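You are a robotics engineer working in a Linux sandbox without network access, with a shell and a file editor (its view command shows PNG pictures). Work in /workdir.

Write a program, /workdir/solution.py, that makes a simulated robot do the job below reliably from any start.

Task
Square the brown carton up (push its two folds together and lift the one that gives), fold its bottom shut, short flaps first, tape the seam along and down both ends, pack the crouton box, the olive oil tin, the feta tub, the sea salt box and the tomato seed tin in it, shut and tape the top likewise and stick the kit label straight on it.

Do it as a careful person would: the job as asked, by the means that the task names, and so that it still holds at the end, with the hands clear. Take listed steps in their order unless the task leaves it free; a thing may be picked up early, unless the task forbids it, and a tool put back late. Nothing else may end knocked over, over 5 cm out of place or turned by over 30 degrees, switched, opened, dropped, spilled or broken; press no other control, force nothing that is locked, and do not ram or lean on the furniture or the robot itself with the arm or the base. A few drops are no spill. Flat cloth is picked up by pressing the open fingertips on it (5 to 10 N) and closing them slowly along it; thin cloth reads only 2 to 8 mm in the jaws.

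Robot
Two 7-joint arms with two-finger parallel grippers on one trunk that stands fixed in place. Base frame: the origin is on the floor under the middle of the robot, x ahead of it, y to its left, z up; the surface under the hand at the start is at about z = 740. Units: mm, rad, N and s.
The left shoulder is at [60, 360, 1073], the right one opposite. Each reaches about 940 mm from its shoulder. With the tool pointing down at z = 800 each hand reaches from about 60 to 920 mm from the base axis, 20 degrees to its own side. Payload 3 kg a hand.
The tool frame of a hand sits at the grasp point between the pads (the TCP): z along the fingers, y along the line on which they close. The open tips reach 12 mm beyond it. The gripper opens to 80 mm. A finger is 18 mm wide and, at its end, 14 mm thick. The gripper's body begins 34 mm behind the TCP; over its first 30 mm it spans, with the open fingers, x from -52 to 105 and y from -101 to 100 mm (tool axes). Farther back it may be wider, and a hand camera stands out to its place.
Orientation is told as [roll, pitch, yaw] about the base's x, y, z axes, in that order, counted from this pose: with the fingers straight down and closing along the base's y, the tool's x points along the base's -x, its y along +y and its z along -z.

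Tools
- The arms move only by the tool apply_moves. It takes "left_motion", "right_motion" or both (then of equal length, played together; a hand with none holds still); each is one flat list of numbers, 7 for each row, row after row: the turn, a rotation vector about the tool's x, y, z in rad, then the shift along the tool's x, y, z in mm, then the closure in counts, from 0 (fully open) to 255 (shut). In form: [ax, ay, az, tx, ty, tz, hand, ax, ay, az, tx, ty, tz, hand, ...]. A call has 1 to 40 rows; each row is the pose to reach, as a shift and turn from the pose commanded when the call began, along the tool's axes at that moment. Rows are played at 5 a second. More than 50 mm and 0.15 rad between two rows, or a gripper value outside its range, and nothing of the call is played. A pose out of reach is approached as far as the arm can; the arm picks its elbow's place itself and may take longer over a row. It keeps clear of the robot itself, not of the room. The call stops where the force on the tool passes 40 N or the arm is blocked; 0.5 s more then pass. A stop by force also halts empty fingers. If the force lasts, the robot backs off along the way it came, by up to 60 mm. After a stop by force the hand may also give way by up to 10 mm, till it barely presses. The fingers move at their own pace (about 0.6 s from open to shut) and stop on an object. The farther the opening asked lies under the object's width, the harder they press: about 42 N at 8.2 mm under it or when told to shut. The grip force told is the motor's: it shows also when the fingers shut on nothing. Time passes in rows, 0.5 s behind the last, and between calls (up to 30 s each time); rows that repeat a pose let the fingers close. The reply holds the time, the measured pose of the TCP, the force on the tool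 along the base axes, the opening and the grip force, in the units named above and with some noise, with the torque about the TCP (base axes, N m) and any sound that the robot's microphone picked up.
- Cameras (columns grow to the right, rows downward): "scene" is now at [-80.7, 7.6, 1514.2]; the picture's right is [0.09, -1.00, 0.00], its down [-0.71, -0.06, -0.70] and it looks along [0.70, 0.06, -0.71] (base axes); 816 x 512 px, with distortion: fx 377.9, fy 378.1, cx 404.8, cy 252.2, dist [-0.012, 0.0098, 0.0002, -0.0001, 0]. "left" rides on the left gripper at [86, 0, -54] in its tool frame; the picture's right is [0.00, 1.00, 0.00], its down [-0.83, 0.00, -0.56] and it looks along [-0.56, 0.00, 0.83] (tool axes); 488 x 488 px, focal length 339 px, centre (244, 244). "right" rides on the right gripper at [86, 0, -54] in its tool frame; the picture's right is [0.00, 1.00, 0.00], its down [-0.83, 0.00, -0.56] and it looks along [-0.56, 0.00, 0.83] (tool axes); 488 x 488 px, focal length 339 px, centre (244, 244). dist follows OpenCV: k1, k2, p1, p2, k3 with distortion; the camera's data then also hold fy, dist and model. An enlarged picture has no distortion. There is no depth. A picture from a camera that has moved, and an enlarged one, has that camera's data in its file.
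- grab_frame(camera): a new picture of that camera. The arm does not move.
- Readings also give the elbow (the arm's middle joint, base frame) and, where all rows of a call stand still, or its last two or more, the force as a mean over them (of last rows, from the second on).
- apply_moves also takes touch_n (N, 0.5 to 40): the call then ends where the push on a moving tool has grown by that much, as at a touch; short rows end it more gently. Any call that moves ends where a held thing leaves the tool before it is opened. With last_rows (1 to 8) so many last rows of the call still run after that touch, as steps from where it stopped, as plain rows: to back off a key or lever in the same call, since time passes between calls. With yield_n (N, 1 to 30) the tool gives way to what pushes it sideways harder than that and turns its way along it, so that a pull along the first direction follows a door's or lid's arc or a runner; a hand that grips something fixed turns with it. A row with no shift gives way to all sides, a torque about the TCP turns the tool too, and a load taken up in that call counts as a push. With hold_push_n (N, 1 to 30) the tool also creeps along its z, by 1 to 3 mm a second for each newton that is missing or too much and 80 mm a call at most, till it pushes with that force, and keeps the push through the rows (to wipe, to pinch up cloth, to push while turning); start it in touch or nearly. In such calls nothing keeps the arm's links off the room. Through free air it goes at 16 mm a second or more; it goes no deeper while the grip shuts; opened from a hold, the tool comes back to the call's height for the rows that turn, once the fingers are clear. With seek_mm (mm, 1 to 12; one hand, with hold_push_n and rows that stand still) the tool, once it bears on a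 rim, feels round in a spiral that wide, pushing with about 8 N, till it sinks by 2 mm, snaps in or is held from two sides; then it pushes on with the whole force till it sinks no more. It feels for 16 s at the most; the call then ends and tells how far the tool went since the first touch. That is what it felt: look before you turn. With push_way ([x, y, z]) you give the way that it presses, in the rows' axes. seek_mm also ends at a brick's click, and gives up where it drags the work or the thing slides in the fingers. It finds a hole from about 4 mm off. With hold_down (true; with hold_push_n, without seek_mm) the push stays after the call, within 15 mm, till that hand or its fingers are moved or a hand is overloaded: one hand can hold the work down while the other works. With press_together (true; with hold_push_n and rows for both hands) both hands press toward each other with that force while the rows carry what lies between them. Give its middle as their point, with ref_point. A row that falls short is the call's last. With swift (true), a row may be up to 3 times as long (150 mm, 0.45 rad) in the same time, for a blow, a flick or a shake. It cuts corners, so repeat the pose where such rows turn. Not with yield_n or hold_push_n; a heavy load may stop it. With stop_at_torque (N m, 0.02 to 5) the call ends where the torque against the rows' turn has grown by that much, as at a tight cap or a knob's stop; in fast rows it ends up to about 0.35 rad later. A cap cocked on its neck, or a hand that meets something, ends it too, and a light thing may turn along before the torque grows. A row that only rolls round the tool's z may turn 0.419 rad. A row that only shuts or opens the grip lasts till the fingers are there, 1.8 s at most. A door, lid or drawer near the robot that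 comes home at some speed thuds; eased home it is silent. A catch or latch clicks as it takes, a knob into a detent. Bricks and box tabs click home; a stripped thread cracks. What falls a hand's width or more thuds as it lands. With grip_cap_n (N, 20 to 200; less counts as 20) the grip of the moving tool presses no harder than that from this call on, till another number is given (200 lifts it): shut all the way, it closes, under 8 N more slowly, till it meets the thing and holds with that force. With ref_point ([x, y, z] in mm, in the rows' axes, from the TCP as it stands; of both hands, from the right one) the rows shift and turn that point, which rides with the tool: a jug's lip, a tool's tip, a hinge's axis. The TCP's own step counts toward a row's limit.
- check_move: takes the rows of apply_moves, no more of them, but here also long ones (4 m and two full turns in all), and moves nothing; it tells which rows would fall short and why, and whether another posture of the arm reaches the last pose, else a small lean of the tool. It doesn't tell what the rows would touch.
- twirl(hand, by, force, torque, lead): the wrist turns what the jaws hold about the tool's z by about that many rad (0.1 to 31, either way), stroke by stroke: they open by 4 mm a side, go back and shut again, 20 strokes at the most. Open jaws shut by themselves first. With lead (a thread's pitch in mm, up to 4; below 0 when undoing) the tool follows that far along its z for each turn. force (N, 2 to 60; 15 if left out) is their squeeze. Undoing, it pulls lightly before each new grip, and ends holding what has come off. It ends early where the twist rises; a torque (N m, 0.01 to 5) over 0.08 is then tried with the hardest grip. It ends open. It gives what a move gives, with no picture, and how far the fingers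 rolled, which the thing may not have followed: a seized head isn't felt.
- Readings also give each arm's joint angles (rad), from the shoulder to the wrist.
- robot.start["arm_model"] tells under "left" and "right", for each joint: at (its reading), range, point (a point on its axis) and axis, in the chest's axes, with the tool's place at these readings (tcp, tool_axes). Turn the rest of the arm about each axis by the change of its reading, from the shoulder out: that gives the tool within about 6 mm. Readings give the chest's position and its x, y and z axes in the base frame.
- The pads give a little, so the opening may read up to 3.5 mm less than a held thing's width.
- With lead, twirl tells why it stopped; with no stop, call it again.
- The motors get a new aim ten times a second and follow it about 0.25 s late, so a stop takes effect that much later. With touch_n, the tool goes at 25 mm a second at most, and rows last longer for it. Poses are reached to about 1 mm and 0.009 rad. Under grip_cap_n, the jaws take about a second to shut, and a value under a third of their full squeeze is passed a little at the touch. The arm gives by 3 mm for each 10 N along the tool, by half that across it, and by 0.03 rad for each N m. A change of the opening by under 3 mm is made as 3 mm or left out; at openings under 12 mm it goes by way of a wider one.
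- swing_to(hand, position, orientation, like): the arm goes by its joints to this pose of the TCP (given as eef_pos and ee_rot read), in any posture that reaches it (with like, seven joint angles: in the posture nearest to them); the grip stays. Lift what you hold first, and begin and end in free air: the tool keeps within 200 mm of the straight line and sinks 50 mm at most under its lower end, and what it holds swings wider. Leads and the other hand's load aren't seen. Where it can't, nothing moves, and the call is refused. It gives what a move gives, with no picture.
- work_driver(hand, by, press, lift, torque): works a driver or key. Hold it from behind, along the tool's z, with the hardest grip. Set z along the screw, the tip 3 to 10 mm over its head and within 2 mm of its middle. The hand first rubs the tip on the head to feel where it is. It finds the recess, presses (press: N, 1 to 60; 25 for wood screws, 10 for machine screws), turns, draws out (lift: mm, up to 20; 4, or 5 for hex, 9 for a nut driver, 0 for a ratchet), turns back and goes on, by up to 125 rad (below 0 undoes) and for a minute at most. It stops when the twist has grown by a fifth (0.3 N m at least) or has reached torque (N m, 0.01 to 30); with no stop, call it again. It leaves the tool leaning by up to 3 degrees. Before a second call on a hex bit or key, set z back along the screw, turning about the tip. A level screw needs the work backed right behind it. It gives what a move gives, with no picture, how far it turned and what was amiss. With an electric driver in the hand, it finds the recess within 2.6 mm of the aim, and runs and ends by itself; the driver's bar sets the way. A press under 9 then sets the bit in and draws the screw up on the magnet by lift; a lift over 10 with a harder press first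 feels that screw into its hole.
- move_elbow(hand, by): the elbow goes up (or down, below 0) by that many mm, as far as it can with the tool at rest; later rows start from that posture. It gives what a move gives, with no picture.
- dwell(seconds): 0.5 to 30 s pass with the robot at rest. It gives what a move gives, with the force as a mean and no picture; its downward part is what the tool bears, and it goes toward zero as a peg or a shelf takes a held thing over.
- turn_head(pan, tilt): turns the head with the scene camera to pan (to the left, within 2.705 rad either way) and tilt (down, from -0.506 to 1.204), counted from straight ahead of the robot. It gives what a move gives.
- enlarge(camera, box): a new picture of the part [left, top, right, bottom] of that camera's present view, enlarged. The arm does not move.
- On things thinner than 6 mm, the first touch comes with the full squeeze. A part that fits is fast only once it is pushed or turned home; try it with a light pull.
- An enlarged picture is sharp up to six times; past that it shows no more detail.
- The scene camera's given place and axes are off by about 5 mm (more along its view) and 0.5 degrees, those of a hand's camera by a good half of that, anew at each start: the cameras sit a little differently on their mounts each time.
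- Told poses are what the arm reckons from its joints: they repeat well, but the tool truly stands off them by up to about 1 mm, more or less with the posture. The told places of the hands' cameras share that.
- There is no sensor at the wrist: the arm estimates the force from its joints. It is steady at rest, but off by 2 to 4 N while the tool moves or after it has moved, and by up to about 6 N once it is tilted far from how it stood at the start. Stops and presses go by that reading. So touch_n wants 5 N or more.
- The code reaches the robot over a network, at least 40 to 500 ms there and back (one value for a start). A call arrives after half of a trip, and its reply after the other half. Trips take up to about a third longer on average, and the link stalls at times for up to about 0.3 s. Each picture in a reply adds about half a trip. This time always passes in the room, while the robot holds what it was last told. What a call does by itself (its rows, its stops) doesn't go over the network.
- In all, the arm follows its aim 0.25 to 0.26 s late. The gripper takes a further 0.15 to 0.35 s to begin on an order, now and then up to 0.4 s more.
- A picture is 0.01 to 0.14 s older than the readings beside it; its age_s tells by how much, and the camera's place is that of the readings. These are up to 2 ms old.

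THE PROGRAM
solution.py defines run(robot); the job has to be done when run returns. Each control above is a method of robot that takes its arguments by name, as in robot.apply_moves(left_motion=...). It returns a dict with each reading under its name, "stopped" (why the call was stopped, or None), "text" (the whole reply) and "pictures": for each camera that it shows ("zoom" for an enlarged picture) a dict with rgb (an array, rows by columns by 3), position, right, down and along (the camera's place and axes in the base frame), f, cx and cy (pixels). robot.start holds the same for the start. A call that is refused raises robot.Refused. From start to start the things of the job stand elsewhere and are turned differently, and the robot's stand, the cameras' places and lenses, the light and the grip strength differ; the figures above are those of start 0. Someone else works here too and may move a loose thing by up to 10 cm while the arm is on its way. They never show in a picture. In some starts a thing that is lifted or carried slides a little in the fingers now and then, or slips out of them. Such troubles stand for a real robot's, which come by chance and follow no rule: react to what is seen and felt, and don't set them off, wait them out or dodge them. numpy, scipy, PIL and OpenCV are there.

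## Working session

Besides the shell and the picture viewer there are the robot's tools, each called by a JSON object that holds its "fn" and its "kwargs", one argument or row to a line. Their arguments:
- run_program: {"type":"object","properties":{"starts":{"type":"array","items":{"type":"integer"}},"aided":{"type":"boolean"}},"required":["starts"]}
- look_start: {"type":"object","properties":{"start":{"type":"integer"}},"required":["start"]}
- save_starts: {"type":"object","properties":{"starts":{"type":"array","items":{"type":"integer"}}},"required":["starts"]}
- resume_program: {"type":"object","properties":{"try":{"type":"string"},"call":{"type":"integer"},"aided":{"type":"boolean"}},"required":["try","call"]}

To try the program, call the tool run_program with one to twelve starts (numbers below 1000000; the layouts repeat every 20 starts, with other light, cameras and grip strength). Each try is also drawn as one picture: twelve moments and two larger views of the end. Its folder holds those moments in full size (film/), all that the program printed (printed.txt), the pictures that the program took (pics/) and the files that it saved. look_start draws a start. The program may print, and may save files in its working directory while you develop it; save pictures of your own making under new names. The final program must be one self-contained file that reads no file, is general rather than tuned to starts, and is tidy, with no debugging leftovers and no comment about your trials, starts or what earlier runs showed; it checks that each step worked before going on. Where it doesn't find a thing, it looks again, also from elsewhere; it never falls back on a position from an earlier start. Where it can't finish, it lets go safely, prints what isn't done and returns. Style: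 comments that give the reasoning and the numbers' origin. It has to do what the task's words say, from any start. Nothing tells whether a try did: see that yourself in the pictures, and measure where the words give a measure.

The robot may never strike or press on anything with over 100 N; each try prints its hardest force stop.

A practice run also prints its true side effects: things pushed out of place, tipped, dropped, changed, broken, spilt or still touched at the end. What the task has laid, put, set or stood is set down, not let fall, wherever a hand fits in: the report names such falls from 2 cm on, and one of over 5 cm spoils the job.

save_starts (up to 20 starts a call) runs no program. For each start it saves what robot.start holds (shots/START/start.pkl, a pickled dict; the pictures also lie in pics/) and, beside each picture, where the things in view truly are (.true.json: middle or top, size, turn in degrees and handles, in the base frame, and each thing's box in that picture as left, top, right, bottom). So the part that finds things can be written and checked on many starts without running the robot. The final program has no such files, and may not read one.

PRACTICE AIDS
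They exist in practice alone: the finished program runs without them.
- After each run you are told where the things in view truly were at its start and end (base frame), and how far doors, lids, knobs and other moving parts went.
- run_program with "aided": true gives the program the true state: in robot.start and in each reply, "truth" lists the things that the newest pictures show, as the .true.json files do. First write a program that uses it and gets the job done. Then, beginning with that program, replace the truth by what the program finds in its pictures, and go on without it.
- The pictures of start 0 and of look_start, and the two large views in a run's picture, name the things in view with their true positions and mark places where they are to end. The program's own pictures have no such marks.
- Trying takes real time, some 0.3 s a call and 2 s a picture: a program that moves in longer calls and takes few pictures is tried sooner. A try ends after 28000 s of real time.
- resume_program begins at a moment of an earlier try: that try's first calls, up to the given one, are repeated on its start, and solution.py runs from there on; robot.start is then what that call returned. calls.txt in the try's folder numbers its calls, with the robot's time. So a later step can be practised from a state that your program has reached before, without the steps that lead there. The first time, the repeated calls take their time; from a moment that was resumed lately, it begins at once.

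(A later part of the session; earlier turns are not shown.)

{"fn": "run_program", "kwargs": {
  "starts": [24,50,51,43,73,54,42,46,47,49],
  "aided": true
}}

```text
start 24: the program ran to its end; ended at 1482 s after 769 calls; force stops 0; side effects: none; picture: runs/099_start24/film.png
truly, at the start (base frame, mm): brown carton middle [419.0, 5.0, 742.0], turned -90.0 degrees; crouton box middle [308.0, 208.0, 760.0], turned 171.0 degrees; brown carton inside top [374.0, 5.0, 828.0], turned -90.0 degrees; olive oil tin middle [323.0, 390.0, 756.0], turned 52.0 degrees; feta tub middle [449.0, 220.0, 758.0], turned -157.0 degrees; sea salt box middle [461.0, 337.0, 756.0], turned -136.0 degrees; tomato seed tin middle [303.0, -574.0, 751.0], turned -4.0 degrees; kit label middle [554.0, 250.0, 815.0], turned -90.0 degrees; brown carton back top flap middle [513.0, -165.0, 752.0], turned to 0.0 degrees (shut 90.0, open 0.0); brown carton back wall middle [419.0, -165.0, 752.0], turned to 178.0 degrees (shut 90.0, open 0.0); brown carton front top flap middle [513.0, 5.0, 742.0], turned to 0.0 degrees (shut 90.0, open 0.0); brown carton left top flap middle [509.0, 40.0, 749.0], turned to 0.0 degrees (shut 90.0, open 0.0); brown carton left wall middle [419.0, 40.0, 749.0], turned to 2.0 degrees (shut 90.0, open 0.0); brown carton back bottom flap middle [325.0, -165.0, 752.0], turned to 0.0 degrees (shut 90.0, open 0.0); brown carton front bottom flap middle [325.0, 5.0, 742.0], turned to 0.0 degrees (shut 90.0, open 0.0); brown carton left bottom flap middle [329.0, 40.0, 749.0], turned to 0.0 degrees (shut 90.0, open 0.0)
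truly, at the end (base frame, mm): brown carton middle [592.0, -60.0, 792.0], turned -69.0 degrees; kit label middle [474.0, -113.0, 845.0], turned -159.0 degrees; folded green t-shirt middle [416.0, 585.0, 771.0], turned -89.0 degrees; folded green t-shirt middle [419.0, 590.0, 750.0], turned -91.0 degrees; planter pot middle [419.0, -695.0, 769.0], turned -90.0 degrees; green tape gun middle [451.0, -405.0, 769.0], turned 2.0 degrees; chive seedling middle [544.0, -708.0, 794.0], turned -90.0 degrees; planter pot middle [419.0, -781.0, 769.0], turned -90.0 degrees; basil seedling middle [544.0, -780.0, 791.0], turned -90.0 degrees
truly, parts that move: brown carton back top flap turns from 90 (shut) to 0 (open) degrees: 0 at the start, 0 to 90.3 on the way, 90.1 at the end; brown carton back wall turns from 90 (shut) to 0 (open) degrees: 178 at the start, 45 to 178 on the way, 90.1 at the end; brown carton front top flap turns from 90 (shut) to 0 (open) degrees: 0 at the start, -2.1 to 90.3 on the way, 90.1 at the end; brown carton left top flap turns from 90 (shut) to 0 (open) degrees: 0 at the start, 0 to 98 on the way, 89.9 at the end; brown carton left wall turns from 90 (shut) to 0 (open) degrees: 2 at the start, 2 to 135 on the way, 89.9 at the end; brown carton back bottom flap turns from 90 (shut) to 0 (open) degrees: 0 at the start, 0 to 90.3 on the way, 90 at the end; brown carton front bottom flap turns from 90 (shut) to 0 (open) degrees: 0 at the start, 0 to 90.3 on the way, 90 at the end; brown carton left bottom flap turns from 90 (shut) to 0 (open) degrees: 0 at the start, 0 to 99.4 on the way, 89.7 at the end
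ALL DONE
calls 758 refused 11 t 1482.2 wall 2013

start 50: the program ran to its end; ended at 1337 s after 802 calls; force stops 0; side effects: none; picture: runs/099_start50/film.png
truly, at the start (base frame, mm): crouton box middle [746.0, 221.0, 760.0], turned -165.0 degrees; brown carton inside top [696.0, -155.0, 828.0], turned -90.0 degrees; olive oil tin middle [519.0, 145.0, 756.0], turned -6.0 degrees; feta tub middle [544.0, -26.0, 758.0], turned -50.0 degrees; sea salt box middle [631.0, 261.0, 756.0], turned 43.0 degrees; tomato seed tin middle [497.0, -309.0, 751.0], turned 132.0 degrees; kit label middle [774.0, 77.0, 815.0], turned -104.0 degrees; brown carton back bottom flap middle [648.0, -325.0, 752.0], turned to 0.0 degrees (shut 90.0, open 0.0); brown carton front bottom flap middle [647.0, -155.0, 742.0], turned to 0.0 degrees (shut 90.0, open 0.0); brown carton right bottom flap middle [652.0, -360.0, 745.0], turned to -0.0 degrees (shut 90.0, open 0.0); brown carton left bottom flap middle [651.0, -120.0, 749.0], turned to 0.0 degrees (shut 90.0, open 0.0); folded green t-shirt middle [616.0, 435.0, 771.0], turned -89.0 degrees; folded green t-shirt middle [619.0, 440.0, 750.0], turned -91.0 degrees; brown carton back wall middle [742.0, -324.0, 752.0], turned to 178.0 degrees (shut 90.0, open 0.0); brown carton left wall middle [740.0, -119.0, 749.0], turned to 2.0 degrees (shut 90.0, open 0.0); green tape gun middle [712.0, -498.0, 769.0], turned -21.0 degrees
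truly, at the end (base frame, mm): brown carton middle [671.0, -35.0, 792.0], turned -63.0 degrees; kit label middle [558.0, -98.0, 845.0], turned -153.0 degrees; folded green t-shirt middle [617.0, 439.0, 771.0], turned -90.0 degrees; folded green t-shirt middle [621.0, 443.0, 750.0], turned -92.0 degrees
truly, parts that move: brown carton back bottom flap turns from 90 (shut) to 0 (open) degrees: 0 at the start, 0 to 90.3 on the way, 90 at the end; brown carton front bottom flap turns from 90 (shut) to 0 (open) degrees: 0 at the start, -0.2 to 90.3 on the way, 90 at the end; brown carton right bottom flap turns from 90 (shut) to 0 (open) degrees: -0 at the start, -0.1 to 99.7 on the way, 89.7 at the end; brown carton left bottom flap turns from 90 (shut) to 0 (open) degrees: 0 at the start, 0 to 98.5 on the way, 89.7 at the end; brown carton back wall turns from 90 (shut) to 0 (open) degrees: 178 at the start, 45 to 178 on the way, 90 at the end; brown carton left wall turns from 90 (shut) to 0 (open) degrees: 2 at the start, 2 to 135 on the way, 90 at the end; brown carton back top flap turns from 90 (shut) to 0 (open) degrees: 0 at the start, 0 to 90.3 on the way, 90.1 at the end; brown carton right wall turns from 90 (shut) to 0 (open) degrees: 2 at the start, 2 to 135 on the way, 90 at the end
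ALL DONE
calls 793 refused 9 t 1337.4 wall 1856

start 51: the program ran to its end; ended at 1119 s after 722 calls; force stops 0; side effects: none; picture: runs/099_start51/film.png
truly, at the start (base frame, mm): brown carton middle [419.0, 105.0, 742.0], turned -90.0 degrees; crouton box middle [413.0, 291.0, 760.0], turned 168.0 degrees; brown carton inside top [374.0, 105.0, 828.0], turned -90.0 degrees; olive oil tin middle [321.0, 483.0, 756.0], turned -131.0 degrees; feta tub middle [496.0, 473.0, 758.0], turned -54.0 degrees; sea salt box middle [609.0, 171.0, 756.0], turned 27.0 degrees; tomato seed tin middle [381.0, -463.0, 751.0], turned 57.0 degrees; kit label middle [554.0, 350.0, 815.0], turned -90.0 degrees; brown carton back wall middle [419.0, -65.0, 752.0], turned to 178.0 degrees (shut 90.0, open 0.0); brown carton back bottom flap middle [325.0, -65.0, 752.0], turned to 0.0 degrees (shut 90.0, open 0.0); brown carton back top flap middle [513.0, -65.0, 752.0], turned to 0.0 degrees (shut 90.0, open 0.0); label feeder middle [580.0, 350.0, 777.0], turned -90.0 degrees; brown carton front bottom flap middle [325.0, 105.0, 742.0], turned to 0.0 degrees (shut 90.0, open 0.0); folded green t-shirt middle [416.0, 685.0, 771.0], turned -89.0 degrees; brown carton left wall middle [419.0, 140.0, 749.0], turned to 2.0 degrees (shut 90.0, open 0.0); brown carton front top flap middle [513.0, 105.0, 742.0], turned to 0.0 degrees (shut 90.0, open 0.0)
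truly, at the end (base frame, mm): brown carton middle [612.0, -3.0, 792.0], turned -70.0 degrees; kit label middle [496.0, -58.0, 845.0], turned -159.0 degrees; planter pot middle [419.0, -595.0, 769.0], turned -90.0 degrees; chive seedling middle [544.0, -608.0, 794.0], turned -90.0 degrees; planter pot middle [419.0, -681.0, 769.0], turned -90.0 degrees; folded green t-shirt middle [416.0, 685.0, 771.0], turned -89.0 degrees; basil seedling middle [544.0, -680.0, 791.0], turned -90.0 degrees; folded green t-shirt middle [419.0, 689.0, 750.0], turned -91.0 degrees; planter pot middle [419.0, -767.0, 769.0], turned -90.0 degrees; purple basil seedling middle [544.0, -752.0, 791.0], turned -90.0 degrees; seedling holder middle [544.0, -680.0, 754.0], turned -90.0 degrees; green tape gun middle [449.0, -308.0, 769.0], turned 2.0 degrees; label feeder middle [580.0, 350.0, 777.0], turned -90.0 degrees
truly, parts that move: brown carton back wall turns from 90 (shut) to 0 (open) degrees: 178 at the start, 45 to 178 on the way, 90.1 at the end; brown carton back bottom flap turns from 90 (shut) to 0 (open) degrees: 0 at the start, -0.6 to 90.3 on the way, 90 at the end; brown carton back top flap turns from 90 (shut) to 0 (open) degrees: 0 at the start, 0 to 90.3 on the way, 90.1 at the end; brown carton front bottom flap turns from 90 (shut) to 0 (open) degrees: 0 at the start, -0.1 to 90.3 on the way, 90 at the end; brown carton left wall turns from 90 (shut) to 0 (open) degrees: 2 at the start, 2 to 135 on the way, 89.9 at the end; brown carton front top flap turns from 90 (shut) to 0 (open) degrees: 0 at the start, -1.8 to 90.3 on the way, 90.1 at the end; brown carton left top flap turns from 90 (shut) to 0 (open) degrees: 0 at the start, 0 to 100.2 on the way, 89.9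 at the end; brown carton left bottom flap turns from 90 (shut) to 0 (open) degrees: 0 at the start, 0 to 100.9 on the way, 89.7 at the end
ALL DONE
calls 701 refused 21 t 1118.7 wall 1633

start 43: the program ran to its end; ended at 1253 s after 745 calls; force stops 2, the hardest at 43 N; side effects: none; picture: runs/099_start43/film.png
truly, at the start (base frame, mm): crouton box middle [367.0, 305.0, 760.0], turned 94.0 degrees; brown carton inside top [432.0, 50.0, 828.0], turned -72.0 degrees; olive oil tin middle [340.0, 504.0, 756.0], turned 75.0 degrees; feta tub middle [682.0, 144.0, 758.0], turned -105.0 degrees; sea salt box middle [514.0, 451.0, 756.0], turned 94.0 degrees; tomato seed tin middle [341.0, -470.0, 751.0], turned -102.0 degrees; kit label middle [624.0, 312.0, 815.0], turned -86.0 degrees; brown carton back wall middle [528.0, -97.0, 752.0], turned to 178.0 degrees (shut 90.0, open 0.0); brown carton back bottom flap middle [439.0, -126.0, 752.0], turned to 0.0 degrees (shut 90.0, open 0.0); brown carton back top flap middle [617.0, -67.0, 752.0], turned to 0.0 degrees (shut 90.0, open 0.0); label feeder middle [650.0, 314.0, 777.0], turned -86.0 degrees; green tape gun middle [562.0, -320.0, 769.0], turned -8.0 degrees; brown carton front bottom flap middle [385.0, 35.0, 742.0], turned to 0.0 degrees (shut 90.0, open 0.0); brown carton left wall middle [463.0, 98.0, 749.0], turned to 2.0 degrees (shut 90.0, open 0.0); brown carton front top flap middle [563.0, 94.0, 742.0], turned to 0.0 degrees (shut 90.0, open 0.0); brown carton left bottom flap middle [378.0, 69.0, 749.0], turned to 0.0 degrees (shut 90.0, open 0.0)
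truly, at the end (base frame, mm): brown carton middle [666.0, 46.0, 792.0], turned -64.0 degrees; kit label middle [554.0, -13.0, 845.0], turned -153.0 degrees; planter pot middle [469.0, -595.0, 769.0], turned -90.0 degrees; folded green t-shirt middle [466.0, 685.0, 771.0], turned -89.0 degrees; planter pot middle [469.0, -681.0, 769.0], turned -90.0 degrees; chive seedling middle [594.0, -608.0, 794.0], turned -90.0 degrees; folded green t-shirt middle [469.0, 690.0, 750.0], turned -91.0 degrees; basil seedling middle [594.0, -680.0, 791.0], turned -90.0 degrees; planter pot middle [469.0, -767.0, 769.0], turned -90.0 degrees; purple basil seedling middle [594.0, -752.0, 791.0], turned -90.0 degrees; seedling holder middle [594.0, -680.0, 754.0], turned -90.0 degrees; green tape gun middle [561.0, -320.0, 769.0], turned -8.0 degrees
truly, parts that move: brown carton back wall turns from 90 (shut) to 0 (open) degrees: 178 at the start, 45 to 178 on the way, 90 at the end; brown carton back bottom flap turns from 90 (shut) to 0 (open) degrees: 0 at the start, -0.7 to 90.3 on the way, 90 at the end; brown carton back top flap turns from 90 (shut) to 0 (open) degrees: 0 at the start, -0.1 to 90.3 on the way, 90.1 at the end; brown carton front bottom flap turns from 90 (shut) to 0 (open) degrees: 0 at the start, -0.3 to 90.3 on the way, 90 at the end; brown carton left wall turns from 90 (shut) to 0 (open) degrees: 2 at the start, 2 to 135 on the way, 90 at the end; brown carton front top flap turns from 90 (shut) to 0 (open) degrees: 0 at the start, -2.1 to 90.3 on the way, 90.1 at the end; brown carton left bottom flap turns from 90 (shut) to 0 (open) degrees: 0 at the start, -0.1 to 97.8 on the way, 89.7 at the end; brown carton right bottom flap turns from 90 (shut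) to 0 (open) degrees: -0 at the start, -0.3 to 100.8 on the way, 89.7 at the end
ALL DONE
calls 733 refused 12 t 1252.5 wall 1740

start 73: the program ran to its end; ended at 1173 s after 745 calls; force stops 0; side effects: none; picture: runs/099_start73/film.png
truly, at the start (base frame, mm): brown carton middle [469.0, 5.0, 742.0], turned -90.0 degrees; crouton box middle [374.0, 187.0, 760.0], turned 36.0 degrees; brown carton inside top [424.0, 5.0, 828.0], turned -90.0 degrees; olive oil tin middle [361.0, 344.0, 756.0], turned -58.0 degrees; feta tub middle [463.0, 369.0, 758.0], turned -172.0 degrees; sea salt box middle [513.0, 194.0, 756.0], turned 99.0 degrees; tomato seed tin middle [400.0, -553.0, 751.0], turned 172.0 degrees; kit label middle [604.0, 250.0, 815.0], turned -90.0 degrees; leaflet middle [843.0, -110.0, 873.0], turned -90.0 degrees; label feeder middle [630.0, 250.0, 777.0], turned -90.0 degrees; brown carton back top flap middle [563.0, -165.0, 752.0], turned to 0.0 degrees (shut 90.0, open 0.0); brown carton back wall middle [469.0, -165.0, 752.0], turned to 178.0 degrees (shut 90.0, open 0.0); brown carton front top flap middle [563.0, 5.0, 742.0], turned to 0.0 degrees (shut 90.0, open 0.0); green tape gun middle [498.0, -406.0, 769.0], turned 2.0 degrees; brown carton left top flap middle [559.0, 40.0, 749.0], turned to 0.0 degrees (shut 90.0, open 0.0); folded green t-shirt middle [466.0, 585.0, 771.0], turned -89.0 degrees
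truly, at the end (base frame, mm): brown carton middle [629.0, -94.0, 792.0], turned -64.0 degrees; kit label middle [518.0, -157.0, 845.0], turned -154.0 degrees; folded green t-shirt middle [466.0, 585.0, 771.0], turned -89.0 degrees; folded green t-shirt middle [469.0, 590.0, 750.0], turned -91.0 degrees; planter pot middle [469.0, -695.0, 769.0], turned -90.0 degrees; green tape gun middle [499.0, -407.0, 769.0], turned 2.0 degrees; chive seedling middle [594.0, -708.0, 794.0], turned -90.0 degrees; planter pot middle [469.0, -781.0, 769.0], turned -90.0 degrees; basil seedling middle [594.0, -780.0, 791.0], turned -90.0 degrees
truly, parts that move: brown carton back top flap turns from 90 (shut) to 0 (open) degrees: 0 at the start, 0 to 90.3 on the way, 90.2 at the end; brown carton back wall turns from 90 (shut) to 0 (open) degrees: 178 at the start, 45 to 178 on the way, 90.1 at the end; brown carton front top flap turns from 90 (shut) to 0 (open) degrees: 0 at the start, -1.4 to 90.3 on the way, 90.1 at the end; brown carton left top flap turns from 90 (shut) to 0 (open) degrees: 0 at the start, 0 to 99.1 on the way, 89.9 at the end; brown carton right wall turns from 90 (shut) to 0 (open) degrees: 2 at the start, 2 to 135 on the way, 89.9 at the end; brown carton right bottom flap turns from 90 (shut) to 0 (open) degrees: -0 at the start, -0 to 99.8 on the way, 89.7 at the end; brown carton back bottom flap turns from 90 (shut) to 0 (open) degrees: 0 at the start, 0 to 90.3 on the way, 90 at the end; brown carton right top flap turns from 90 (shut) to 0 (open) degrees: -0 at the start, -0 to 100.5 on the way, 89.9 at the end
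ALL DONE
calls 734 refused 11 t 1172.5 wall 1681

start 54: the program ran to its end; ended at 1426 s after 727 calls; force stops 0; side effects: none; picture: runs/099_start54/film.png
truly, at the start (base frame, mm): brown carton middle [434.0, 61.0, 742.0], turned -88.0 degrees; crouton box middle [441.0, 299.0, 760.0], turned -103.0 degrees; brown carton inside top [389.0, 59.0, 828.0], turned -88.0 degrees; olive oil tin middle [365.0, 485.0, 756.0], turned 16.0 degrees; feta tub middle [673.0, 104.0, 758.0], turned -51.0 degrees; sea salt box middle [501.0, 472.0, 756.0], turned 175.0 degrees; tomato seed tin middle [386.0, -515.0, 751.0], turned 0.0 degrees; kit label middle [580.0, 367.0, 815.0], turned -98.0 degrees; brown carton back top flap middle [535.0, -105.0, 752.0], turned to 0.0 degrees (shut 90.0, open 0.0); brown carton back wall middle [441.0, -109.0, 752.0], turned to 178.0 degrees (shut 90.0, open 0.0); brown carton front top flap middle [528.0, 65.0, 742.0], turned to 0.0 degrees (shut 90.0, open 0.0); label feeder middle [606.0, 363.0, 777.0], turned -98.0 degrees; brown carton left top flap middle [522.0, 100.0, 749.0], turned to 0.0 degrees (shut 90.0, open 0.0); brown carton left wall middle [432.0, 96.0, 749.0], turned to 2.0 degrees (shut 90.0, open 0.0); brown carton back bottom flap middle [347.0, -113.0, 752.0], turned to 0.0 degrees (shut 90.0, open 0.0); brown carton front bottom flap middle [340.0, 57.0, 742.0], turned to 0.0 degrees (shut 90.0, open 0.0)
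truly, at the end (base frame, mm): brown carton middle [588.0, -12.0, 792.0], turned -63.0 degrees; kit label middle [477.0, -77.0, 845.0], turned -153.0 degrees; planter pot middle [469.0, -595.0, 769.0], turned -90.0 degrees; folded green t-shirt middle [466.0, 685.0, 771.0], turned -89.0 degrees; planter pot middle [469.0, -681.0, 769.0], turned -90.0 degrees; chive seedling middle [594.0, -608.0, 794.0], turned -90.0 degrees; folded green t-shirt middle [469.0, 690.0, 750.0], turned -91.0 degrees; basil seedling middle [594.0, -680.0, 791.0], turned -90.0 degrees; planter pot middle [469.0, -767.0, 769.0], turned -90.0 degrees; green tape gun middle [494.0, -307.0, 769.0], turned -9.0 degrees; purple basil seedling middle [594.0, -752.0, 791.0], turned -90.0 degrees; label feeder middle [606.0, 363.0, 777.0], turned -98.0 degrees; seedling holder middle [594.0, -680.0, 754.0], turned -90.0 degrees
truly, parts that move: brown carton back top flap turns from 90 (shut) to 0 (open) degrees: 0 at the start, 0 to 90.3 on the way, 90.1 at the end; brown carton back wall turns from 90 (shut) to 0 (open) degrees: 178 at the start, 45 to 178 on the way, 90 at the end; brown carton front top flap turns from 90 (shut) to 0 (open) degrees: 0 at the start, -1.2 to 90.3 on the way, 90.1 at the end; brown carton left top flap turns from 90 (shut) to 0 (open) degrees: 0 at the start, 0 to 98.6 on the way, 89.8 at the end; brown carton left wall turns from 90 (shut) to 0 (open) degrees: 2 at the start, 2 to 135 on the way, 90 at the end; brown carton back bottom flap turns from 90 (shut) to 0 (open) degrees: 0 at the start, -0.6 to 90.3 on the way, 90 at the end; brown carton front bottom flap turns from 90 (shut) to 0 (open) degrees: 0 at the start, -0.4 to 90.3 on the way, 90 at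 the end; brown carton right wall turns from 90 (shut) to 0 (open) degrees: 2 at the start, 2 to 135 on the way, 90 at the end
ALL DONE
calls 718 refused 9 t 1425.7 wall 1888

start 42: the program ran to its end; ended at 1320 s after 795 calls; force stops 0; side effects: none; picture: runs/099_start42/film.png
truly, at the start (base frame, mm): crouton box middle [381.0, 219.0, 760.0], turned -172.0 degrees; brown carton inside top [424.0, 55.0, 828.0], turned -90.0 degrees; olive oil tin middle [372.0, 395.0, 756.0], turned -105.0 degrees; feta tub middle [470.0, 442.0, 758.0], turned 61.0 degrees; sea salt box middle [500.0, 321.0, 756.0], turned -105.0 degrees; tomato seed tin middle [444.0, -480.0, 751.0], turned -121.0 degrees; kit label middle [604.0, 300.0, 815.0], turned -90.0 degrees; folded green t-shirt middle [466.0, 635.0, 771.0], turned -89.0 degrees; brown carton back bottom flap middle [375.0, -115.0, 752.0], turned to 0.0 degrees (shut 90.0, open 0.0); brown carton back wall middle [469.0, -115.0, 752.0], turned to 178.0 degrees (shut 90.0, open 0.0); label feeder middle [630.0, 300.0, 777.0], turned -90.0 degrees; folded green t-shirt middle [469.0, 639.0, 750.0], turned -91.0 degrees; brown carton front bottom flap middle [375.0, 55.0, 742.0], turned to 0.0 degrees (shut 90.0, open 0.0); brown carton left bottom flap middle [379.0, 90.0, 749.0], turned to 0.0 degrees (shut 90.0, open 0.0); brown carton left wall middle [469.0, 90.0, 749.0], turned to 2.0 degrees (shut 90.0, open 0.0); brown carton back top flap middle [563.0, -115.0, 752.0], turned to 0.0 degrees (shut 90.0, open 0.0)
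truly, at the end (base frame, mm): brown carton middle [649.0, 21.0, 792.0], turned -69.0 degrees; kit label middle [530.0, -28.0, 845.0], turned -159.0 degrees; folded green t-shirt middle [466.0, 635.0, 771.0], turned -89.0 degrees; planter pot middle [469.0, -645.0, 769.0], turned -90.0 degrees; folded green t-shirt middle [469.0, 639.0, 750.0], turned -91.0 degrees; planter pot middle [469.0, -731.0, 769.0], turned -90.0 degrees; chive seedling middle [594.0, -658.0, 794.0], turned -90.0 degrees; green tape gun middle [499.0, -356.0, 769.0], turned 2.0 degrees; basil seedling middle [594.0, -730.0, 791.0], turned -90.0 degrees; planter pot middle [469.0, -817.0, 769.0], turned -90.0 degrees
truly, parts that move: brown carton back bottom flap turns from 90 (shut) to 0 (open) degrees: 0 at the start, -0.6 to 90.3 on the way, 90 at the end; brown carton back wall turns from 90 (shut) to 0 (open) degrees: 178 at the start, 45 to 178 on the way, 90.1 at the end; brown carton front bottom flap turns from 90 (shut) to 0 (open) degrees: 0 at the start, -0.5 to 90.3 on the way, 90 at the end; brown carton left bottom flap turns from 90 (shut) to 0 (open) degrees: 0 at the start, -0.1 to 97.5 on the way, 89.7 at the end; brown carton left wall turns from 90 (shut) to 0 (open) degrees: 2 at the start, 2 to 135 on the way, 89.9 at the end; brown carton back top flap turns from 90 (shut) to 0 (open) degrees: 0 at the start, -0.1 to 90.3 on the way, 90.1 at the end; brown carton right wall turns from 90 (shut) to 0 (open) degrees: 2 at the start, 2 to 135 on the way, 89.9 at the end; brown carton right bottom flap turns from 90 (shut) to 0 (open) degrees: -0 at the start, -0.5 to 99.8 on the way, 89.7 at the end
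ALL DONE
calls 786 refused 9 t 1320.3 wall 1731

start 46: the program ran to its end; ended at 1304 s after 772 calls; force stops 0; side effects: none; picture: runs/099_start46/film.png
truly, at the start (base frame, mm): brown carton middle [439.0, 71.0, 742.0], turned -76.0 degrees; crouton box middle [488.0, 268.0, 760.0], turned 18.0 degrees; brown carton inside top [395.0, 61.0, 828.0], turned -76.0 degrees; olive oil tin middle [455.0, 386.0, 756.0], turned 98.0 degrees; feta tub middle [560.0, 429.0, 758.0], turned 161.0 degrees; sea salt box middle [661.0, 157.0, 756.0], turned -101.0 degrees; tomato seed tin middle [422.0, -479.0, 751.0], turned -116.0 degrees; kit label middle [695.0, 320.0, 815.0], turned -115.0 degrees; brown carton back wall middle [478.0, -94.0, 752.0], turned to 178.0 degrees (shut 90.0, open 0.0); brown carton back top flap middle [570.0, -72.0, 752.0], turned to 0.0 degrees (shut 90.0, open 0.0); brown carton back bottom flap middle [387.0, -116.0, 752.0], turned to 0.0 degrees (shut 90.0, open 0.0); brown carton front top flap middle [530.0, 93.0, 742.0], turned to 0.0 degrees (shut 90.0, open 0.0); brown carton left wall middle [430.0, 105.0, 749.0], turned to 2.0 degrees (shut 90.0, open 0.0); brown carton front bottom flap middle [347.0, 49.0, 742.0], turned to 0.0 degrees (shut 90.0, open 0.0); brown carton left top flap middle [518.0, 126.0, 749.0], turned to 0.0 degrees (shut 90.0, open 0.0); brown carton left bottom flap middle [343.0, 84.0, 749.0], turned to 0.0 degrees (shut 90.0, open 0.0)
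truly, at the end (base frame, mm): brown carton middle [607.0, 6.0, 792.0], turned -64.0 degrees; kit label middle [499.0, -61.0, 845.0], turned -154.0 degrees; folded green t-shirt middle [516.0, 635.0, 771.0], turned -89.0 degrees; planter pot middle [519.0, -645.0, 769.0], turned -90.0 degrees; folded green t-shirt middle [519.0, 640.0, 750.0], turned -91.0 degrees; planter pot middle [519.0, -731.0, 769.0], turned -90.0 degrees; chive seedling middle [644.0, -658.0, 794.0], turned -90.0 degrees; basil seedling middle [644.0, -730.0, 791.0], turned -90.0 degrees
truly, parts that move: brown carton back wall turns from 90 (shut) to 0 (open) degrees: 178 at the start, 45 to 178 on the way, 90 at the end; brown carton back top flap turns from 90 (shut) to 0 (open) degrees: 0 at the start, 0 to 90.3 on the way, 90.1 at the end; brown carton back bottom flap turns from 90 (shut) to 0 (open) degrees: 0 at the start, -0.6 to 90.3 on the way, 90 at the end; brown carton front top flap turns from 90 (shut) to 0 (open) degrees: 0 at the start, -1.3 to 90.3 on the way, 90.1 at the end; brown carton left wall turns from 90 (shut) to 0 (open) degrees: 2 at the start, 2 to 135 on the way, 90 at the end; brown carton front bottom flap turns from 90 (shut) to 0 (open) degrees: 0 at the start, -0.3 to 90.3 on the way, 90 at the end; brown carton left top flap turns from 90 (shut) to 0 (open) degrees: 0 at the start, -0.9 to 99.4 on the way, 89.9 at the end; brown carton left bottom flap turns from 90 (shut) to 0 (open) degrees: 0 at the start, 0 to 99.8 on the way, 89.7 at the end
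ALL DONE
calls 765 refused 7 t 1304.3 wall 1738

start 47: the program ran to its end; ended at 1153 s after 743 calls; force stops 0; side effects: none; picture: runs/099_start47/film.png
truly, at the start (base frame, mm): brown carton middle [460.0, 118.0, 742.0], turned -65.0 degrees; crouton box middle [435.0, 322.0, 760.0], turned 87.0 degrees; brown carton inside top [420.0, 98.0, 828.0], turned -65.0 degrees; olive oil tin middle [555.0, 365.0, 756.0], turned 139.0 degrees; feta tub middle [640.0, 493.0, 758.0], turned -170.0 degrees; sea salt box middle [410.0, 568.0, 756.0], turned 32.0 degrees; tomato seed tin middle [560.0, -419.0, 751.0], turned 141.0 degrees; kit label middle [695.0, 339.0, 815.0], turned -71.0 degrees; brown carton back top flap middle [617.0, 4.0, 752.0], turned to 0.0 degrees (shut 90.0, open 0.0); brown carton back wall middle [532.0, -36.0, 752.0], turned to 178.0 degrees (shut 90.0, open 0.0); brown carton back bottom flap middle [448.0, -76.0, 752.0], turned to 0.0 degrees (shut 90.0, open 0.0); brown carton front top flap middle [545.0, 158.0, 742.0], turned to 0.0 degrees (shut 90.0, open 0.0); brown carton left top flap middle [526.0, 188.0, 749.0], turned to 0.0 degrees (shut 90.0, open 0.0); brown carton left wall middle [445.0, 149.0, 749.0], turned to 2.0 degrees (shut 90.0, open 0.0); green tape gun middle [562.0, -215.0, 769.0], turned -11.0 degrees; brown carton front bottom flap middle [375.0, 77.0, 742.0], turned to 0.0 degrees (shut 90.0, open 0.0)
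truly, at the end (base frame, mm): brown carton middle [670.0, 44.0, 792.0], turned -64.0 degrees; kit label middle [560.0, -18.0, 845.0], turned -153.0 degrees; planter pot middle [519.0, -545.0, 769.0], turned -90.0 degrees; planter pot middle [519.0, -631.0, 769.0], turned -90.0 degrees; planter pot middle [519.0, -717.0, 769.0], turned -90.0 degrees; folded green t-shirt middle [516.0, 735.0, 771.0], turned -89.0 degrees; chive seedling middle [644.0, -558.0, 794.0], turned -90.0 degrees; basil seedling middle [644.0, -630.0, 791.0], turned -90.0 degrees; folded green t-shirt middle [519.0, 739.0, 750.0], turned -91.0 degrees; purple basil seedling middle [644.0, -702.0, 791.0], turned -90.0 degrees
truly, parts that move: brown carton back top flap turns from 90 (shut) to 0 (open) degrees: 0 at the start, -0.3 to 90.3 on the way, 90.1 at the end; brown carton back wall turns from 90 (shut) to 0 (open) degrees: 178 at the start, 45 to 178 on the way, 90.1 at the end; brown carton back bottom flap turns from 90 (shut) to 0 (open) degrees: 0 at the start, -0.5 to 90.3 on the way, 90 at the end; brown carton front top flap turns from 90 (shut) to 0 (open) degrees: 0 at the start, -0.2 to 90.3 on the way, 90.1 at the end; brown carton left top flap turns from 90 (shut) to 0 (open) degrees: 0 at the start, -0.7 to 101.5 on the way, 89.9 at the end; brown carton left wall turns from 90 (shut) to 0 (open) degrees: 2 at the start, 2 to 135 on the way, 89.9 at the end; brown carton front bottom flap turns from 90 (shut) to 0 (open) degrees: 0 at the start, -0.3 to 90.3 on the way, 90 at the end; brown carton left bottom flap turns from 90 (shut) to 0 (open) degrees: 0 at the start, -0.4 to 102 on the way, 89.7 at the end
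ALL DONE
calls 737 refused 6 t 1153.4 wall 1676

start 49: the program ran to its end; ended at 1348 s after 777 calls; force stops 0; side effects: none; picture: runs/099_start49/film.png
truly, at the start (base frame, mm): brown carton middle [529.0, 152.0, 742.0], turned -73.0 degrees; crouton box middle [418.0, 368.0, 760.0], turned -11.0 degrees; brown carton inside top [487.0, 139.0, 828.0], turned -73.0 degrees; olive oil tin middle [629.0, 536.0, 756.0], turned -41.0 degrees; feta tub middle [414.0, 465.0, 758.0], turned -56.0 degrees; sea salt box middle [588.0, 373.0, 756.0], turned 86.0 degrees; tomato seed tin middle [461.0, -409.0, 751.0], turned 2.0 degrees; kit label middle [720.0, 395.0, 815.0], turned -126.0 degrees; brown carton back wall middle [579.0, -11.0, 752.0], turned to 178.0 degrees (shut 90.0, open 0.0); brown carton back bottom flap middle [489.0, -38.0, 752.0], turned to 0.0 degrees (shut 90.0, open 0.0); brown carton back top flap middle [668.0, 17.0, 752.0], turned to 0.0 degrees (shut 90.0, open 0.0); brown carton right bottom flap middle [503.0, -70.0, 745.0], turned to -0.0 degrees (shut 90.0, open 0.0); green tape gun middle [537.0, -224.0, 769.0], turned 23.0 degrees; leaflet middle [856.0, -26.0, 873.0], turned -99.0 degrees; brown carton front bottom flap middle [439.0, 125.0, 742.0], turned to 0.0 degrees (shut 90.0, open 0.0); brown carton front top flap middle [619.0, 179.0, 742.0], turned to 0.0 degrees (shut 90.0, open 0.0)
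truly, at the end (base frame, mm): brown carton middle [647.0, 64.0, 792.0], turned -64.0 degrees; kit label middle [534.0, 3.0, 845.0], turned -154.0 degrees; planter pot middle [519.0, -545.0, 769.0], turned -90.0 degrees; planter pot middle [519.0, -631.0, 769.0], turned -90.0 degrees; planter pot middle [519.0, -717.0, 769.0], turned -90.0 degrees; folded green t-shirt middle [516.0, 735.0, 771.0], turned -89.0 degrees; chive seedling middle [644.0, -558.0, 794.0], turned -90.0 degrees; basil seedling middle [644.0, -630.0, 791.0], turned -90.0 degrees; folded green t-shirt middle [519.0, 739.0, 750.0], turned -91.0 degrees; purple basil seedling middle [644.0, -702.0, 791.0], turned -90.0 degrees
truly, parts that move: brown carton back wall turns from 90 (shut) to 0 (open) degrees: 178 at the start, 45 to 178 on the way, 90.1 at the end; brown carton back bottom flap turns from 90 (shut) to 0 (open) degrees: 0 at the start, 0 to 90.3 on the way, 90 at the end; brown carton back top flap turns from 90 (shut) to 0 (open) degrees: 0 at the start, 0 to 90.3 on the way, 90.1 at the end; brown carton right bottom flap turns from 90 (shut) to 0 (open) degrees: -0 at the start, -0 to 100.2 on the way, 89.7 at the end; brown carton front bottom flap turns from 90 (shut) to 0 (open) degrees: 0 at the start, -0.2 to 90.3 on the way, 90 at the end; brown carton front top flap turns from 90 (shut) to 0 (open) degrees: 0 at the start, -1.4 to 90.3 on the way, 90.1 at the end; brown carton left wall turns from 90 (shut) to 0 (open) degrees: 2 at the start, 2 to 135 on the way, 89.9 at the end; brown carton left bottom flap turns from 90 (shut) to 0 (open) degrees: 0 at the start, 0 to 98.6 on the way, 89.7 at the end
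ALL DONE
calls 770 refused 7 t 1347.6 wall 1829
```

```bash
cd /workdir && for d in runs/099_start*; do echo "== $d"; grep -E "AGAIN|# taped|# label|thud|passed its limit|left the tool|not there|blocked" $d/log.txt | sed -E 's/ l:.* o[0-9]+ / /' | cut -c1-200; done
```

```text
== runs/099_start24
# taped 1.00 1.00 1.00 0.76 0.59 0.49
# taped 1.00 1.00 1.00 0.72 0.60 0.55
# label -42.3 -6.5 0.5 q0.72 true -42.6 -6.9 6.5 -89.8 0
== runs/099_start42
# taped 1.00 1.00 1.00 0.73 0.62 0.70
456 move<pick<put_in<attempt<pack<attempt t780.6 STOP stopped in row 3 (left hand): the held thing left the tool; the commanded pose is now the measured one
# AGAIN put_in (left hand): the held thing left the tool ['put_in:2644', 'pick:2037', 'move:445']
# taped 1.00 1.00 1.00 0.72 0.62 0.68
# label -41.4 -2.0 -0.0 q0.73 true -41.6 -3.5 6.5 -89.6 0
== runs/099_start43
31 move<press<drag<draw_out<pick<set_aside<attempt<clear_for<make_room<square_up<attempt t63.2 STOP stopped in row 2 (left hand): the force on the tool passed its limit at 40 N (the readings are from 
# AGAIN set_aside stopped in row 2 (left hand): the force on the tool passed its limit at 40 N (the readings ['set_aside:2048', 'pick:2018', 'draw_out:1989', 'drag:1950', 'press:470', 'move:445']
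# taped 1.00 1.00 1.00 0.74 0.57 0.38
# taped 1.00 1.00 1.00 0.69 0.58 0.32
665 move<jaws<take_label<lay_label<attempt<stick_label<attempt t1150.1 STOP stopped in row 1 (left hand): the force on the tool passed its limit at 43 N (the readings are from after the  [kit at 629 3
# label -40.4 -2.2 0.2 q0.54 true -41.3 -4.6 6.5 -89.3 0
== runs/099_start46
# taped 1.00 1.00 1.00 0.70 0.56 0.34
# taped 1.00 1.00 1.00 0.65 0.58 0.42
# label -39.7 -11.1 0.3 q0.57 true -39.1 -12.4 6.5 -89.6 0
== runs/099_start47
# taped 1.00 1.00 1.00 0.61 0.48 0.67
# taped 1.00 1.00 1.00 0.65 0.46 0.55
# label -40.4 -5.7 1.0 q0.54 true -37.9 -7.7 6.5 -88.9 0
== runs/099_start49
# taped 1.00 1.00 1.00 0.58 0.65 0.48
# taped 1.00 1.00 1.00 0.63 0.66 0.48
# label -40.9 -3.7 0.7 q0.55 true -41.4 -6.3 6.5 -89.8 0
== runs/099_start50
# taped 1.00 1.00 1.00 0.71 0.50 0.38
# taped 1.00 1.00 1.00 0.66 0.57 0.65
# label -41.9 -4.4 -0.2 q0.64 true -42.8 -5.5 6.5 -89.5 0
== runs/099_start51
# taped 1.00 1.00 1.00 0.63 0.52 0.48
# taped 1.00 1.00 1.00 0.68 0.56 0.42
# label -41.1 -9.3 0.4 q0.57 true -41.1 -10.3 6.5 -89.5 0
== runs/099_start54
# taped 1.00 1.00 1.00 0.66 0.51 0.49
# taped 1.00 1.00 1.00 0.65 0.54 0.32
# label -41.2 -11.7 -0.0 q0.49 true -41.3 -9.6 6.5 -89.5 0
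== runs/099_start73
# taped 1.00 1.00 1.00 0.69 0.51 0.56
# taped 1.00 1.00 1.00 0.70 0.49 0.70
# label -40.3 -8.1 0.0 q0.70 true -40.3 -8.1 6.5 -89.6 0
```

View /workdir/runs/099_start43/film.png

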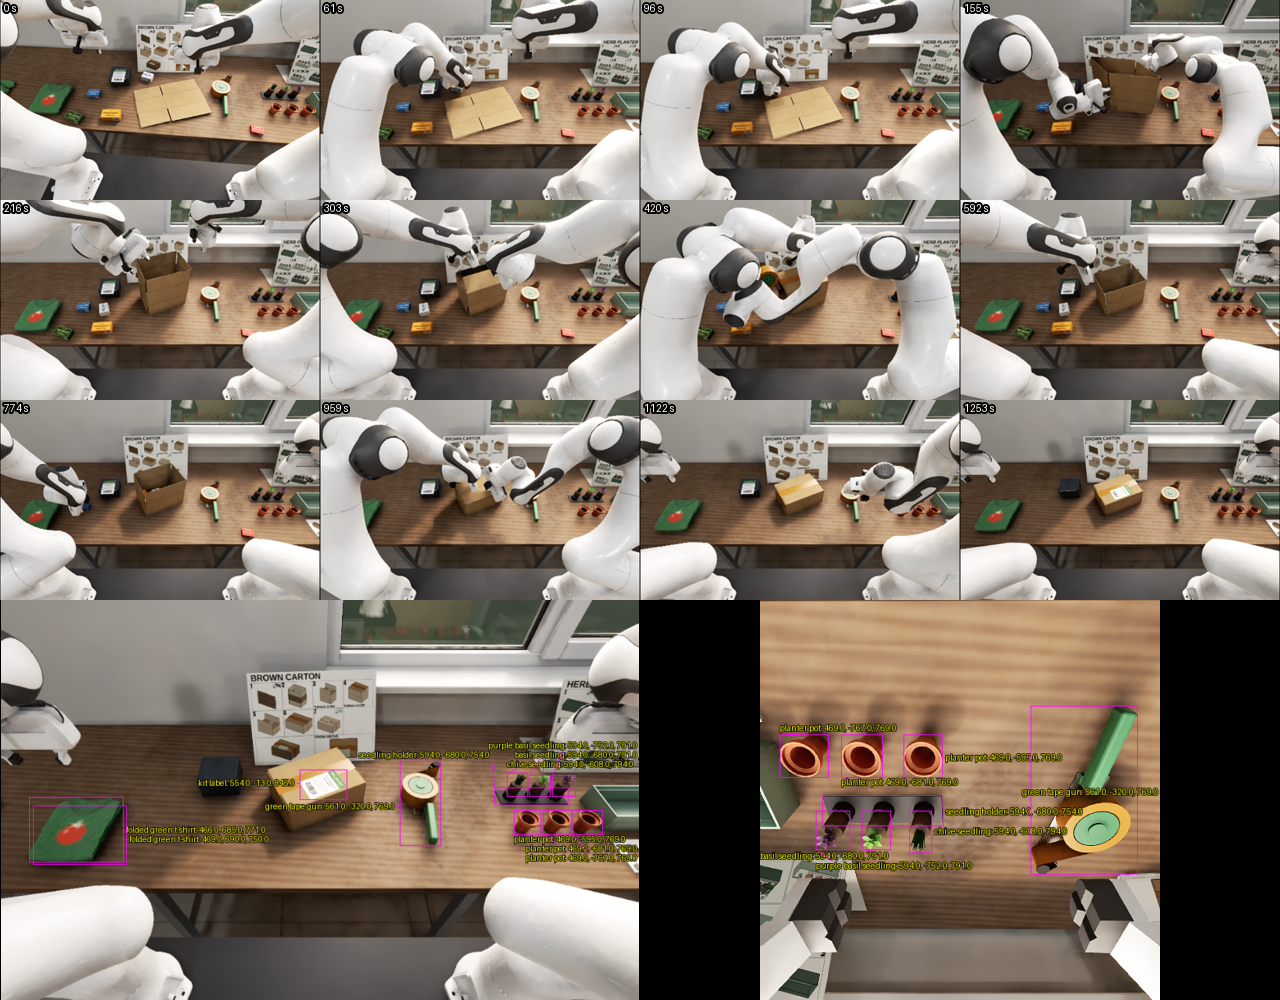

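```bash
cd /workdir && cat src/70_pack.py src/75_label.py src/90_run.py
```

```text
# ---------------------------------------------------------------------------------------------
# Turning the carton upright and packing it

def turn_upright(job):
    arms, c = job.arms, job.carton
    if not c.bottom_up:
        return
    job.look_round()
    height, before, landing, packing = job.room.for_turning(np.r_[c.xy, c.yaw])
    note('turn', height, *[f'[{_f(c.place)}] {c.cost:.0f} {c.hinder or ""}' for c in (before, landing, packing)])  # DEV
    clear_for(job, before, landing, packing)
    goal = Carton(landing.place[:2], landing.place[2], False, -c.skew)

    def grip(gap, up=0):
        return wall_grip(np.r_[c.xy, height + up], c.yaw, 0, gap)

    job.go(**pair([grip(18, 130)] + turn_over(c, goal, height)))
    if job.see_carton(HANDS) > 7:
        job.look_at_carton(job.carton)
        raise Stopped('the carton has been moved')
    job.carton = c
    arms.move(25, **pair([grip(18, 35)]))
    arms.move(**pair([grip(12), grip(6)]))
    free = {h: arms.force(h) for h in HANDS}
    arms.move(CREEP, **pair([grip(-3.3)]))
    note('wall grip', [_f((arms.force(h) - free[h]) @ c.frame) for h in HANDS])  # DEV
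    *way, stood = turn_over(c, goal, height)
    job.aloft = True
    arms.move(18, **pair(way + [[shifted(s, 35 * Z) for s in stood]]))
    job.carton, job.work_place = goal, packing.place
    arms.move(**pair([[shifted(s, 8 * Z) for s in stood]]))
    arms.move(CREEP, **pair([stood]))
    job.aloft = False
    apart = {h: SIDE[h] * goal.frame @ Y for h in HANDS}
    arms.nudge(6, **{h: 18 * apart[h] for h in HANDS})
    arms.nudge(25, **{h: 130 * Z + 20 * apart[h] for h in HANDS})


FLOOR = TABLE + 2 * CARD  # on the short flaps; between them the floor is one layer lower
RIM = TABLE + 98  # the underside of the short flaps when they are shut


def see_packed(job, name, hand):
    """Look down into the carton for one of the goods, and note where it lies in it."""
    job.packed.pop(name, None)
    looks = [job.carton.inside(y, CARRY_LEVEL, 80) for y in (-35, 35)]  # two pictures tell how high it lies
    job.go(**{hand: looks})
    views = [job.eyes.hand(hand)]
    job.arms.move(25, **{hand: looks[1:]})
    job.see_carton([hand])
    c, views = job.carton, views + job.views[:1]
    walls = [standing(np.multiply(out, (SHORT / 2 + 60, LONG / 2 + 60)), 0, (*(420 - 300 * np.abs(out)), 185))
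             for out in ((1, 0), (-1, 0), (0, 1), (0, -1))]  # thick, to shut out all that lies round the carton
    others = [c.box(b) for b in walls + list(job.packed.values())]
    box = find_good(name, views, near(c.xy, 150), others, FLOOR - 2)
    if box:
        job.packed[name] = Box((box.centre - np.r_[c.xy, 0]) @ c.frame, c.frame.T @ box.axes, 2 * box.half)
    t = _P.truth[name]; note('packed', name, name in job.packed and _f([*job.packed[name].centre, job.packed[name].yaw(), 2 * job.packed[name].half[2]]), 'true', _f((np.array(t['centre']) - c.origin * (1, 1, 0)) @ c.frame), round(t['yaw'] - c.yaw), t['tilt'])  # DEV
    return name in job.packed


def push_to_end(job, hand, end, box):
    """The hand is too long to reach the ends; but jaws that open behind a thing push it there."""
    arms, c = job.arms, job.carton
    width, over = 2 * box.half[1], top_of(box) + 20
    arms.move(20, **{hand: [c.inside(0, over + 20, arms.aim[hand][2])]})
    arms.jaws(cap=200, **{hand: 0})
    arms.move(**{hand: [c.inside(-end * 26, over, 0, -end * 10)]})
    if arms.move(touch=9, **{hand: [c.inside(-end * 26, LOWEST, 0, -end * 10)]}):
        # There is no room behind it, so the fingertips draw it along by its top.
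        arms.move(6, **{hand: [shifted(arms.aim[hand], c.frame @ (0, end * y, -2)) for y in (0, 35)]})
    else:
        last = end * (LONG / 2 - 4 - width - 54)  # a finger's outer face is 54 from the middle of the open jaws
        arms.move(6, **{hand: [c.inside(0, LOWEST, 0)] + [c.inside(last * u, LOWEST, 80 * u) for u in np.linspace(0, 1, 12)]})
        arms.move(6, **{hand: [c.inside(0, LOWEST + 5, 60)]})


def lower_in(job, hand, end):
    """Set the thing down in the middle, on what lies there, or a little toward an end. Returns its block."""
    arms, held = job.arms, job.grip[hand]
    floor = max([FLOOR - CARD * (end == 0)] + [top_of(b) for b in job.packed.values()
                                              if b.distance(np.array([26, end * 20, b.centre[2]])) < 12])
    level = max(LOWEST, floor + held.centre[2] + held.half[2])
    c = job.come_to_carton(lambda c: {hand: c.reaching_in(level, end)})
    arms.move(25, **{hand: [c.inside(0, TABLE + 180, 0)]})
    # Its fingers may have let the thing slide down, so the hand feels for the floor.
    if not arms.move(touch=9, **{hand: [c.inside(0, level + 24, 0), c.inside(end * 20, level + 10, 0, end * 9)]}):
        arms.move(CREEP, touch=7, **{hand: [c.inside(end * 20, level, 0, end * 9)]})
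    note('lowered', 'level %.1f' % level, _f(arms.pose(hand)[0], 1), _f(arms.force(hand) @ c.frame), _f(arms.joints(hand), 1))  # DEV
    if arms.pose(hand)[0][2] > level + 19:
        raise Stopped('something is in the way in the carton')
    job.let_go(hand, 2 * held.half[1] + 12)
    return standing((26, end * 28), 0, 2 * held.half, floor)


def put_in(job, name, end):
    """Pack one of the goods, unless it is there already, and see that it lies where it should."""
    def settle(box):
        if end:
            push_to_end(job, hand, end, box)
        arms.move(20, **{hand: [job.carton.inside(0, z, arms.aim[hand][2]) for z in (top_of(box) + 30, CARRY_LEVEL)]})
        if not see_packed(job, name, hand):
            raise Stopped(f'the {name} is not in the carton')

    arms, hand = job.arms, hand_for(job.seen[name])
    job.stand_by(*[h for h in HANDS if h != hand and abs(arms.aim[h][0][1]) < 400])
    lost = name not in job.room.things and name not in job.held.values()
    if not (lost and see_packed(job, name, hand)):
        hand = pick(job, name)
        settle(lower_in(job, hand, end))
    for _ in range(3 * abs(end)):
        if (end * job.packed[name].corners()[:, 1]).min() < 50:  # the open jaws will need that room in the middle
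            job.go(**{hand: job.carton.reaching_in(LOWEST, end)})
            settle(job.packed[name])
    if top_of(job.packed[name]) > RIM:
        raise Unfinished(f'the {name} stands too high in the carton')


def pack(job):
    """The two long things go to the ends; the other three are stacked between them, 90 mm high."""
    for name, end in zip(GOODS, (1, -1, 0, 0, 0)):
        if name not in job.packed:
            job.attempt(put_in, name, end)
    job.look_at_carton(job.carton)


# ---------------------------------------------------------------------------------------------
# The label

def take_label(job):
    arms = job.arms

    def grip(away=0, up=0):
        label = job.seen['kit label']
        return shifted(label_grip(label, 28), rz(label[2]) @ (-away, 0, up))

    for _ in range(5):
        job.go(left=[grip(60, 90), grip(25), grip(), grip(-10, 130)])
        if job.look('kit label', ['left']) > 25:
            continue
        arms.move(20, left=[grip(30, 25), grip(30, 5)])
        # The label's end sticks where it first meets the lower finger: 16 mm from its tip.
        arms.move(5, left=[grip(30, -14), grip(-1, -14), grip()])
        arms.jaws(cap=200, left=0)
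        arms.move(6, left=[shifted(grip(-away, up), 0, 0) for away, up in ((0, 20), (10, 60), (10, 130))])
        arms.ease(25, left=[shifted(grip(60, 140), 0, 0)])
        # The jaws cannot feel a label; but it must be gone from the feeder.
        area = near(job.seen['kit label'], 110)
        if find_label([job.eyes.hand('left'), job.eyes.scene(area)], area) is None:
            job.room.things['feeder'] = job.room.things['kit label'][1:]
            job.hold('left', 'kit label', None, [(0, 0, 40, 42), (0, 0, 85, 42)])
            return
        arms.jaws(left=28)
    raise Unfinished('cannot pick up the label')


def lay_label(job):
    arms = job.arms
    job.stand_by('right')
    if 'left' not in job.held:
        take_label(job)
    c = job.come_to_carton(lambda c: {'left': [c.label(0, 50), c.label(0), c.label(85.5, away=40)]})
    arms.move(left=[c.label(0, 8)])
    arms.ease(5, left=[c.label(0, -1), c.label(55, -1), c.label(68, -1)])
    arms.move(CREEP, touch=6, left=[c.label(85.5, -0.5)])
    note('laid', _f(arms.force('left') @ c.frame), arms.heard[-60:])  # DEV


def leave_label(job):
    """The glue also sticks to the lower finger, so the right hand holds the label down while that leaves."""
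    arms, c = job.arms, job.carton
    holds = [c.fingers_on(-1, -42, -42, height, 30, 42) for height in (70, 0)]
    job.go(right=holds)
    arms.move(20, right=[shifted(holds[1], 10 * Z)])
    arms.move(CREEP, right=[shifted(holds[1], 3 * Z)])
    arms.press(8, 10, right=-Z)
    job.let_go('left', 12)
    arms.ease(5, left=[back(arms.aim['left'], 40)])
    arms.ease(FAST, left=[shifted(arms.aim['left'], c.frame @ (0, 80, 100))])
    arms.nudge(right=20 * Z)


def rub_label(job):
    """Press the label on all along, and see that it lies flat and straight."""
    arms, c = job.arms, job.carton
    job.stand_by('left')
    if arms.aim['right'][0][2] > c.origin[2] + 100:
        job.go(right=[c.fingers_on(-1, -42, y, height, 30) for y, height in ((-43, 60), (43, 0))])
    for y in (-43, -14, 14, 43):
        arms.move(20, right=[c.fingers_on(-1, -42, y, height, 30) for height in (25, 10)])
        arms.move(CREEP, right=[c.fingers_on(-1, -42, y, 2, 30)])
        arms.press(8, 8, right=-Z)
        arms.nudge(right=22 * Z)
    arms.nudge(FAST, right=80 * Z)
    c = job.look_at_carton(c, (7, 4, 1, 0))
    x, quality = fit(lambda x: (c.at(LABEL_EDGES @ rz(x[2] - 90).T + (x[0], x[1], 8)), []), (-42, 0, 0), (7, 12, 5), job.views)
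    t = _P.truth['kit label']; note('label', _f(x, 1), 'q%.2f' % quality, 'true', _f((np.array(t['centre']) - c.origin) @ c.frame, 1), round(t['yaw'] - c.yaw + 90, 1), t['tilt'])  # DEV
    if quality < 0.4 or abs(x[2]) > 5:
        raise Unfinished('the label does not lie flat and straight on the carton')


def stick_label(job):
    for step in (lay_label, leave_label, rub_label):
        job.attempt(step)
    job.stand_by(*HANDS)


# ---------------------------------------------------------------------------------------------
# The whole job

STAGES = ((survey, 'finding the things'), (square_up, 'opening the carton'), (stand_square, 'squaring it up'),
          (shut, 'folding the bottom'), (tape, 'taping the bottom'), (turn_upright, 'turning it upright'),
          (stand_square, 'standing it where it is packed'), (pack, 'packing'), (shut, 'folding the top'), (tape, 'taping the top'), (stick_label, 'sticking on the label'))


def give_up(job):
    """Set down what the hands hold, and take them out of the work."""
    job.withdraw('')
    for hand, name in list(job.held.items()):
        if name == 'tape gun':
            put_gun_back(job)
        elif name in GOODS:
            set_aside(job, name)
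        else:
            job.let_go(hand, 40)
    job.stand_by(*HANDS)


def run(robot):
    job = Job(robot)
    for i, (stage, _) in enumerate(STAGES):
        try:
            job.attempt(stage)
        except Unfinished as why:
            print(f'Not done ({why}):', ', '.join(words for _, words in STAGES[i:]))
            with contextlib.suppress(Unfinished):
                job.attempt(give_up)
            return
    print('The carton is packed, taped and labelled.')
```

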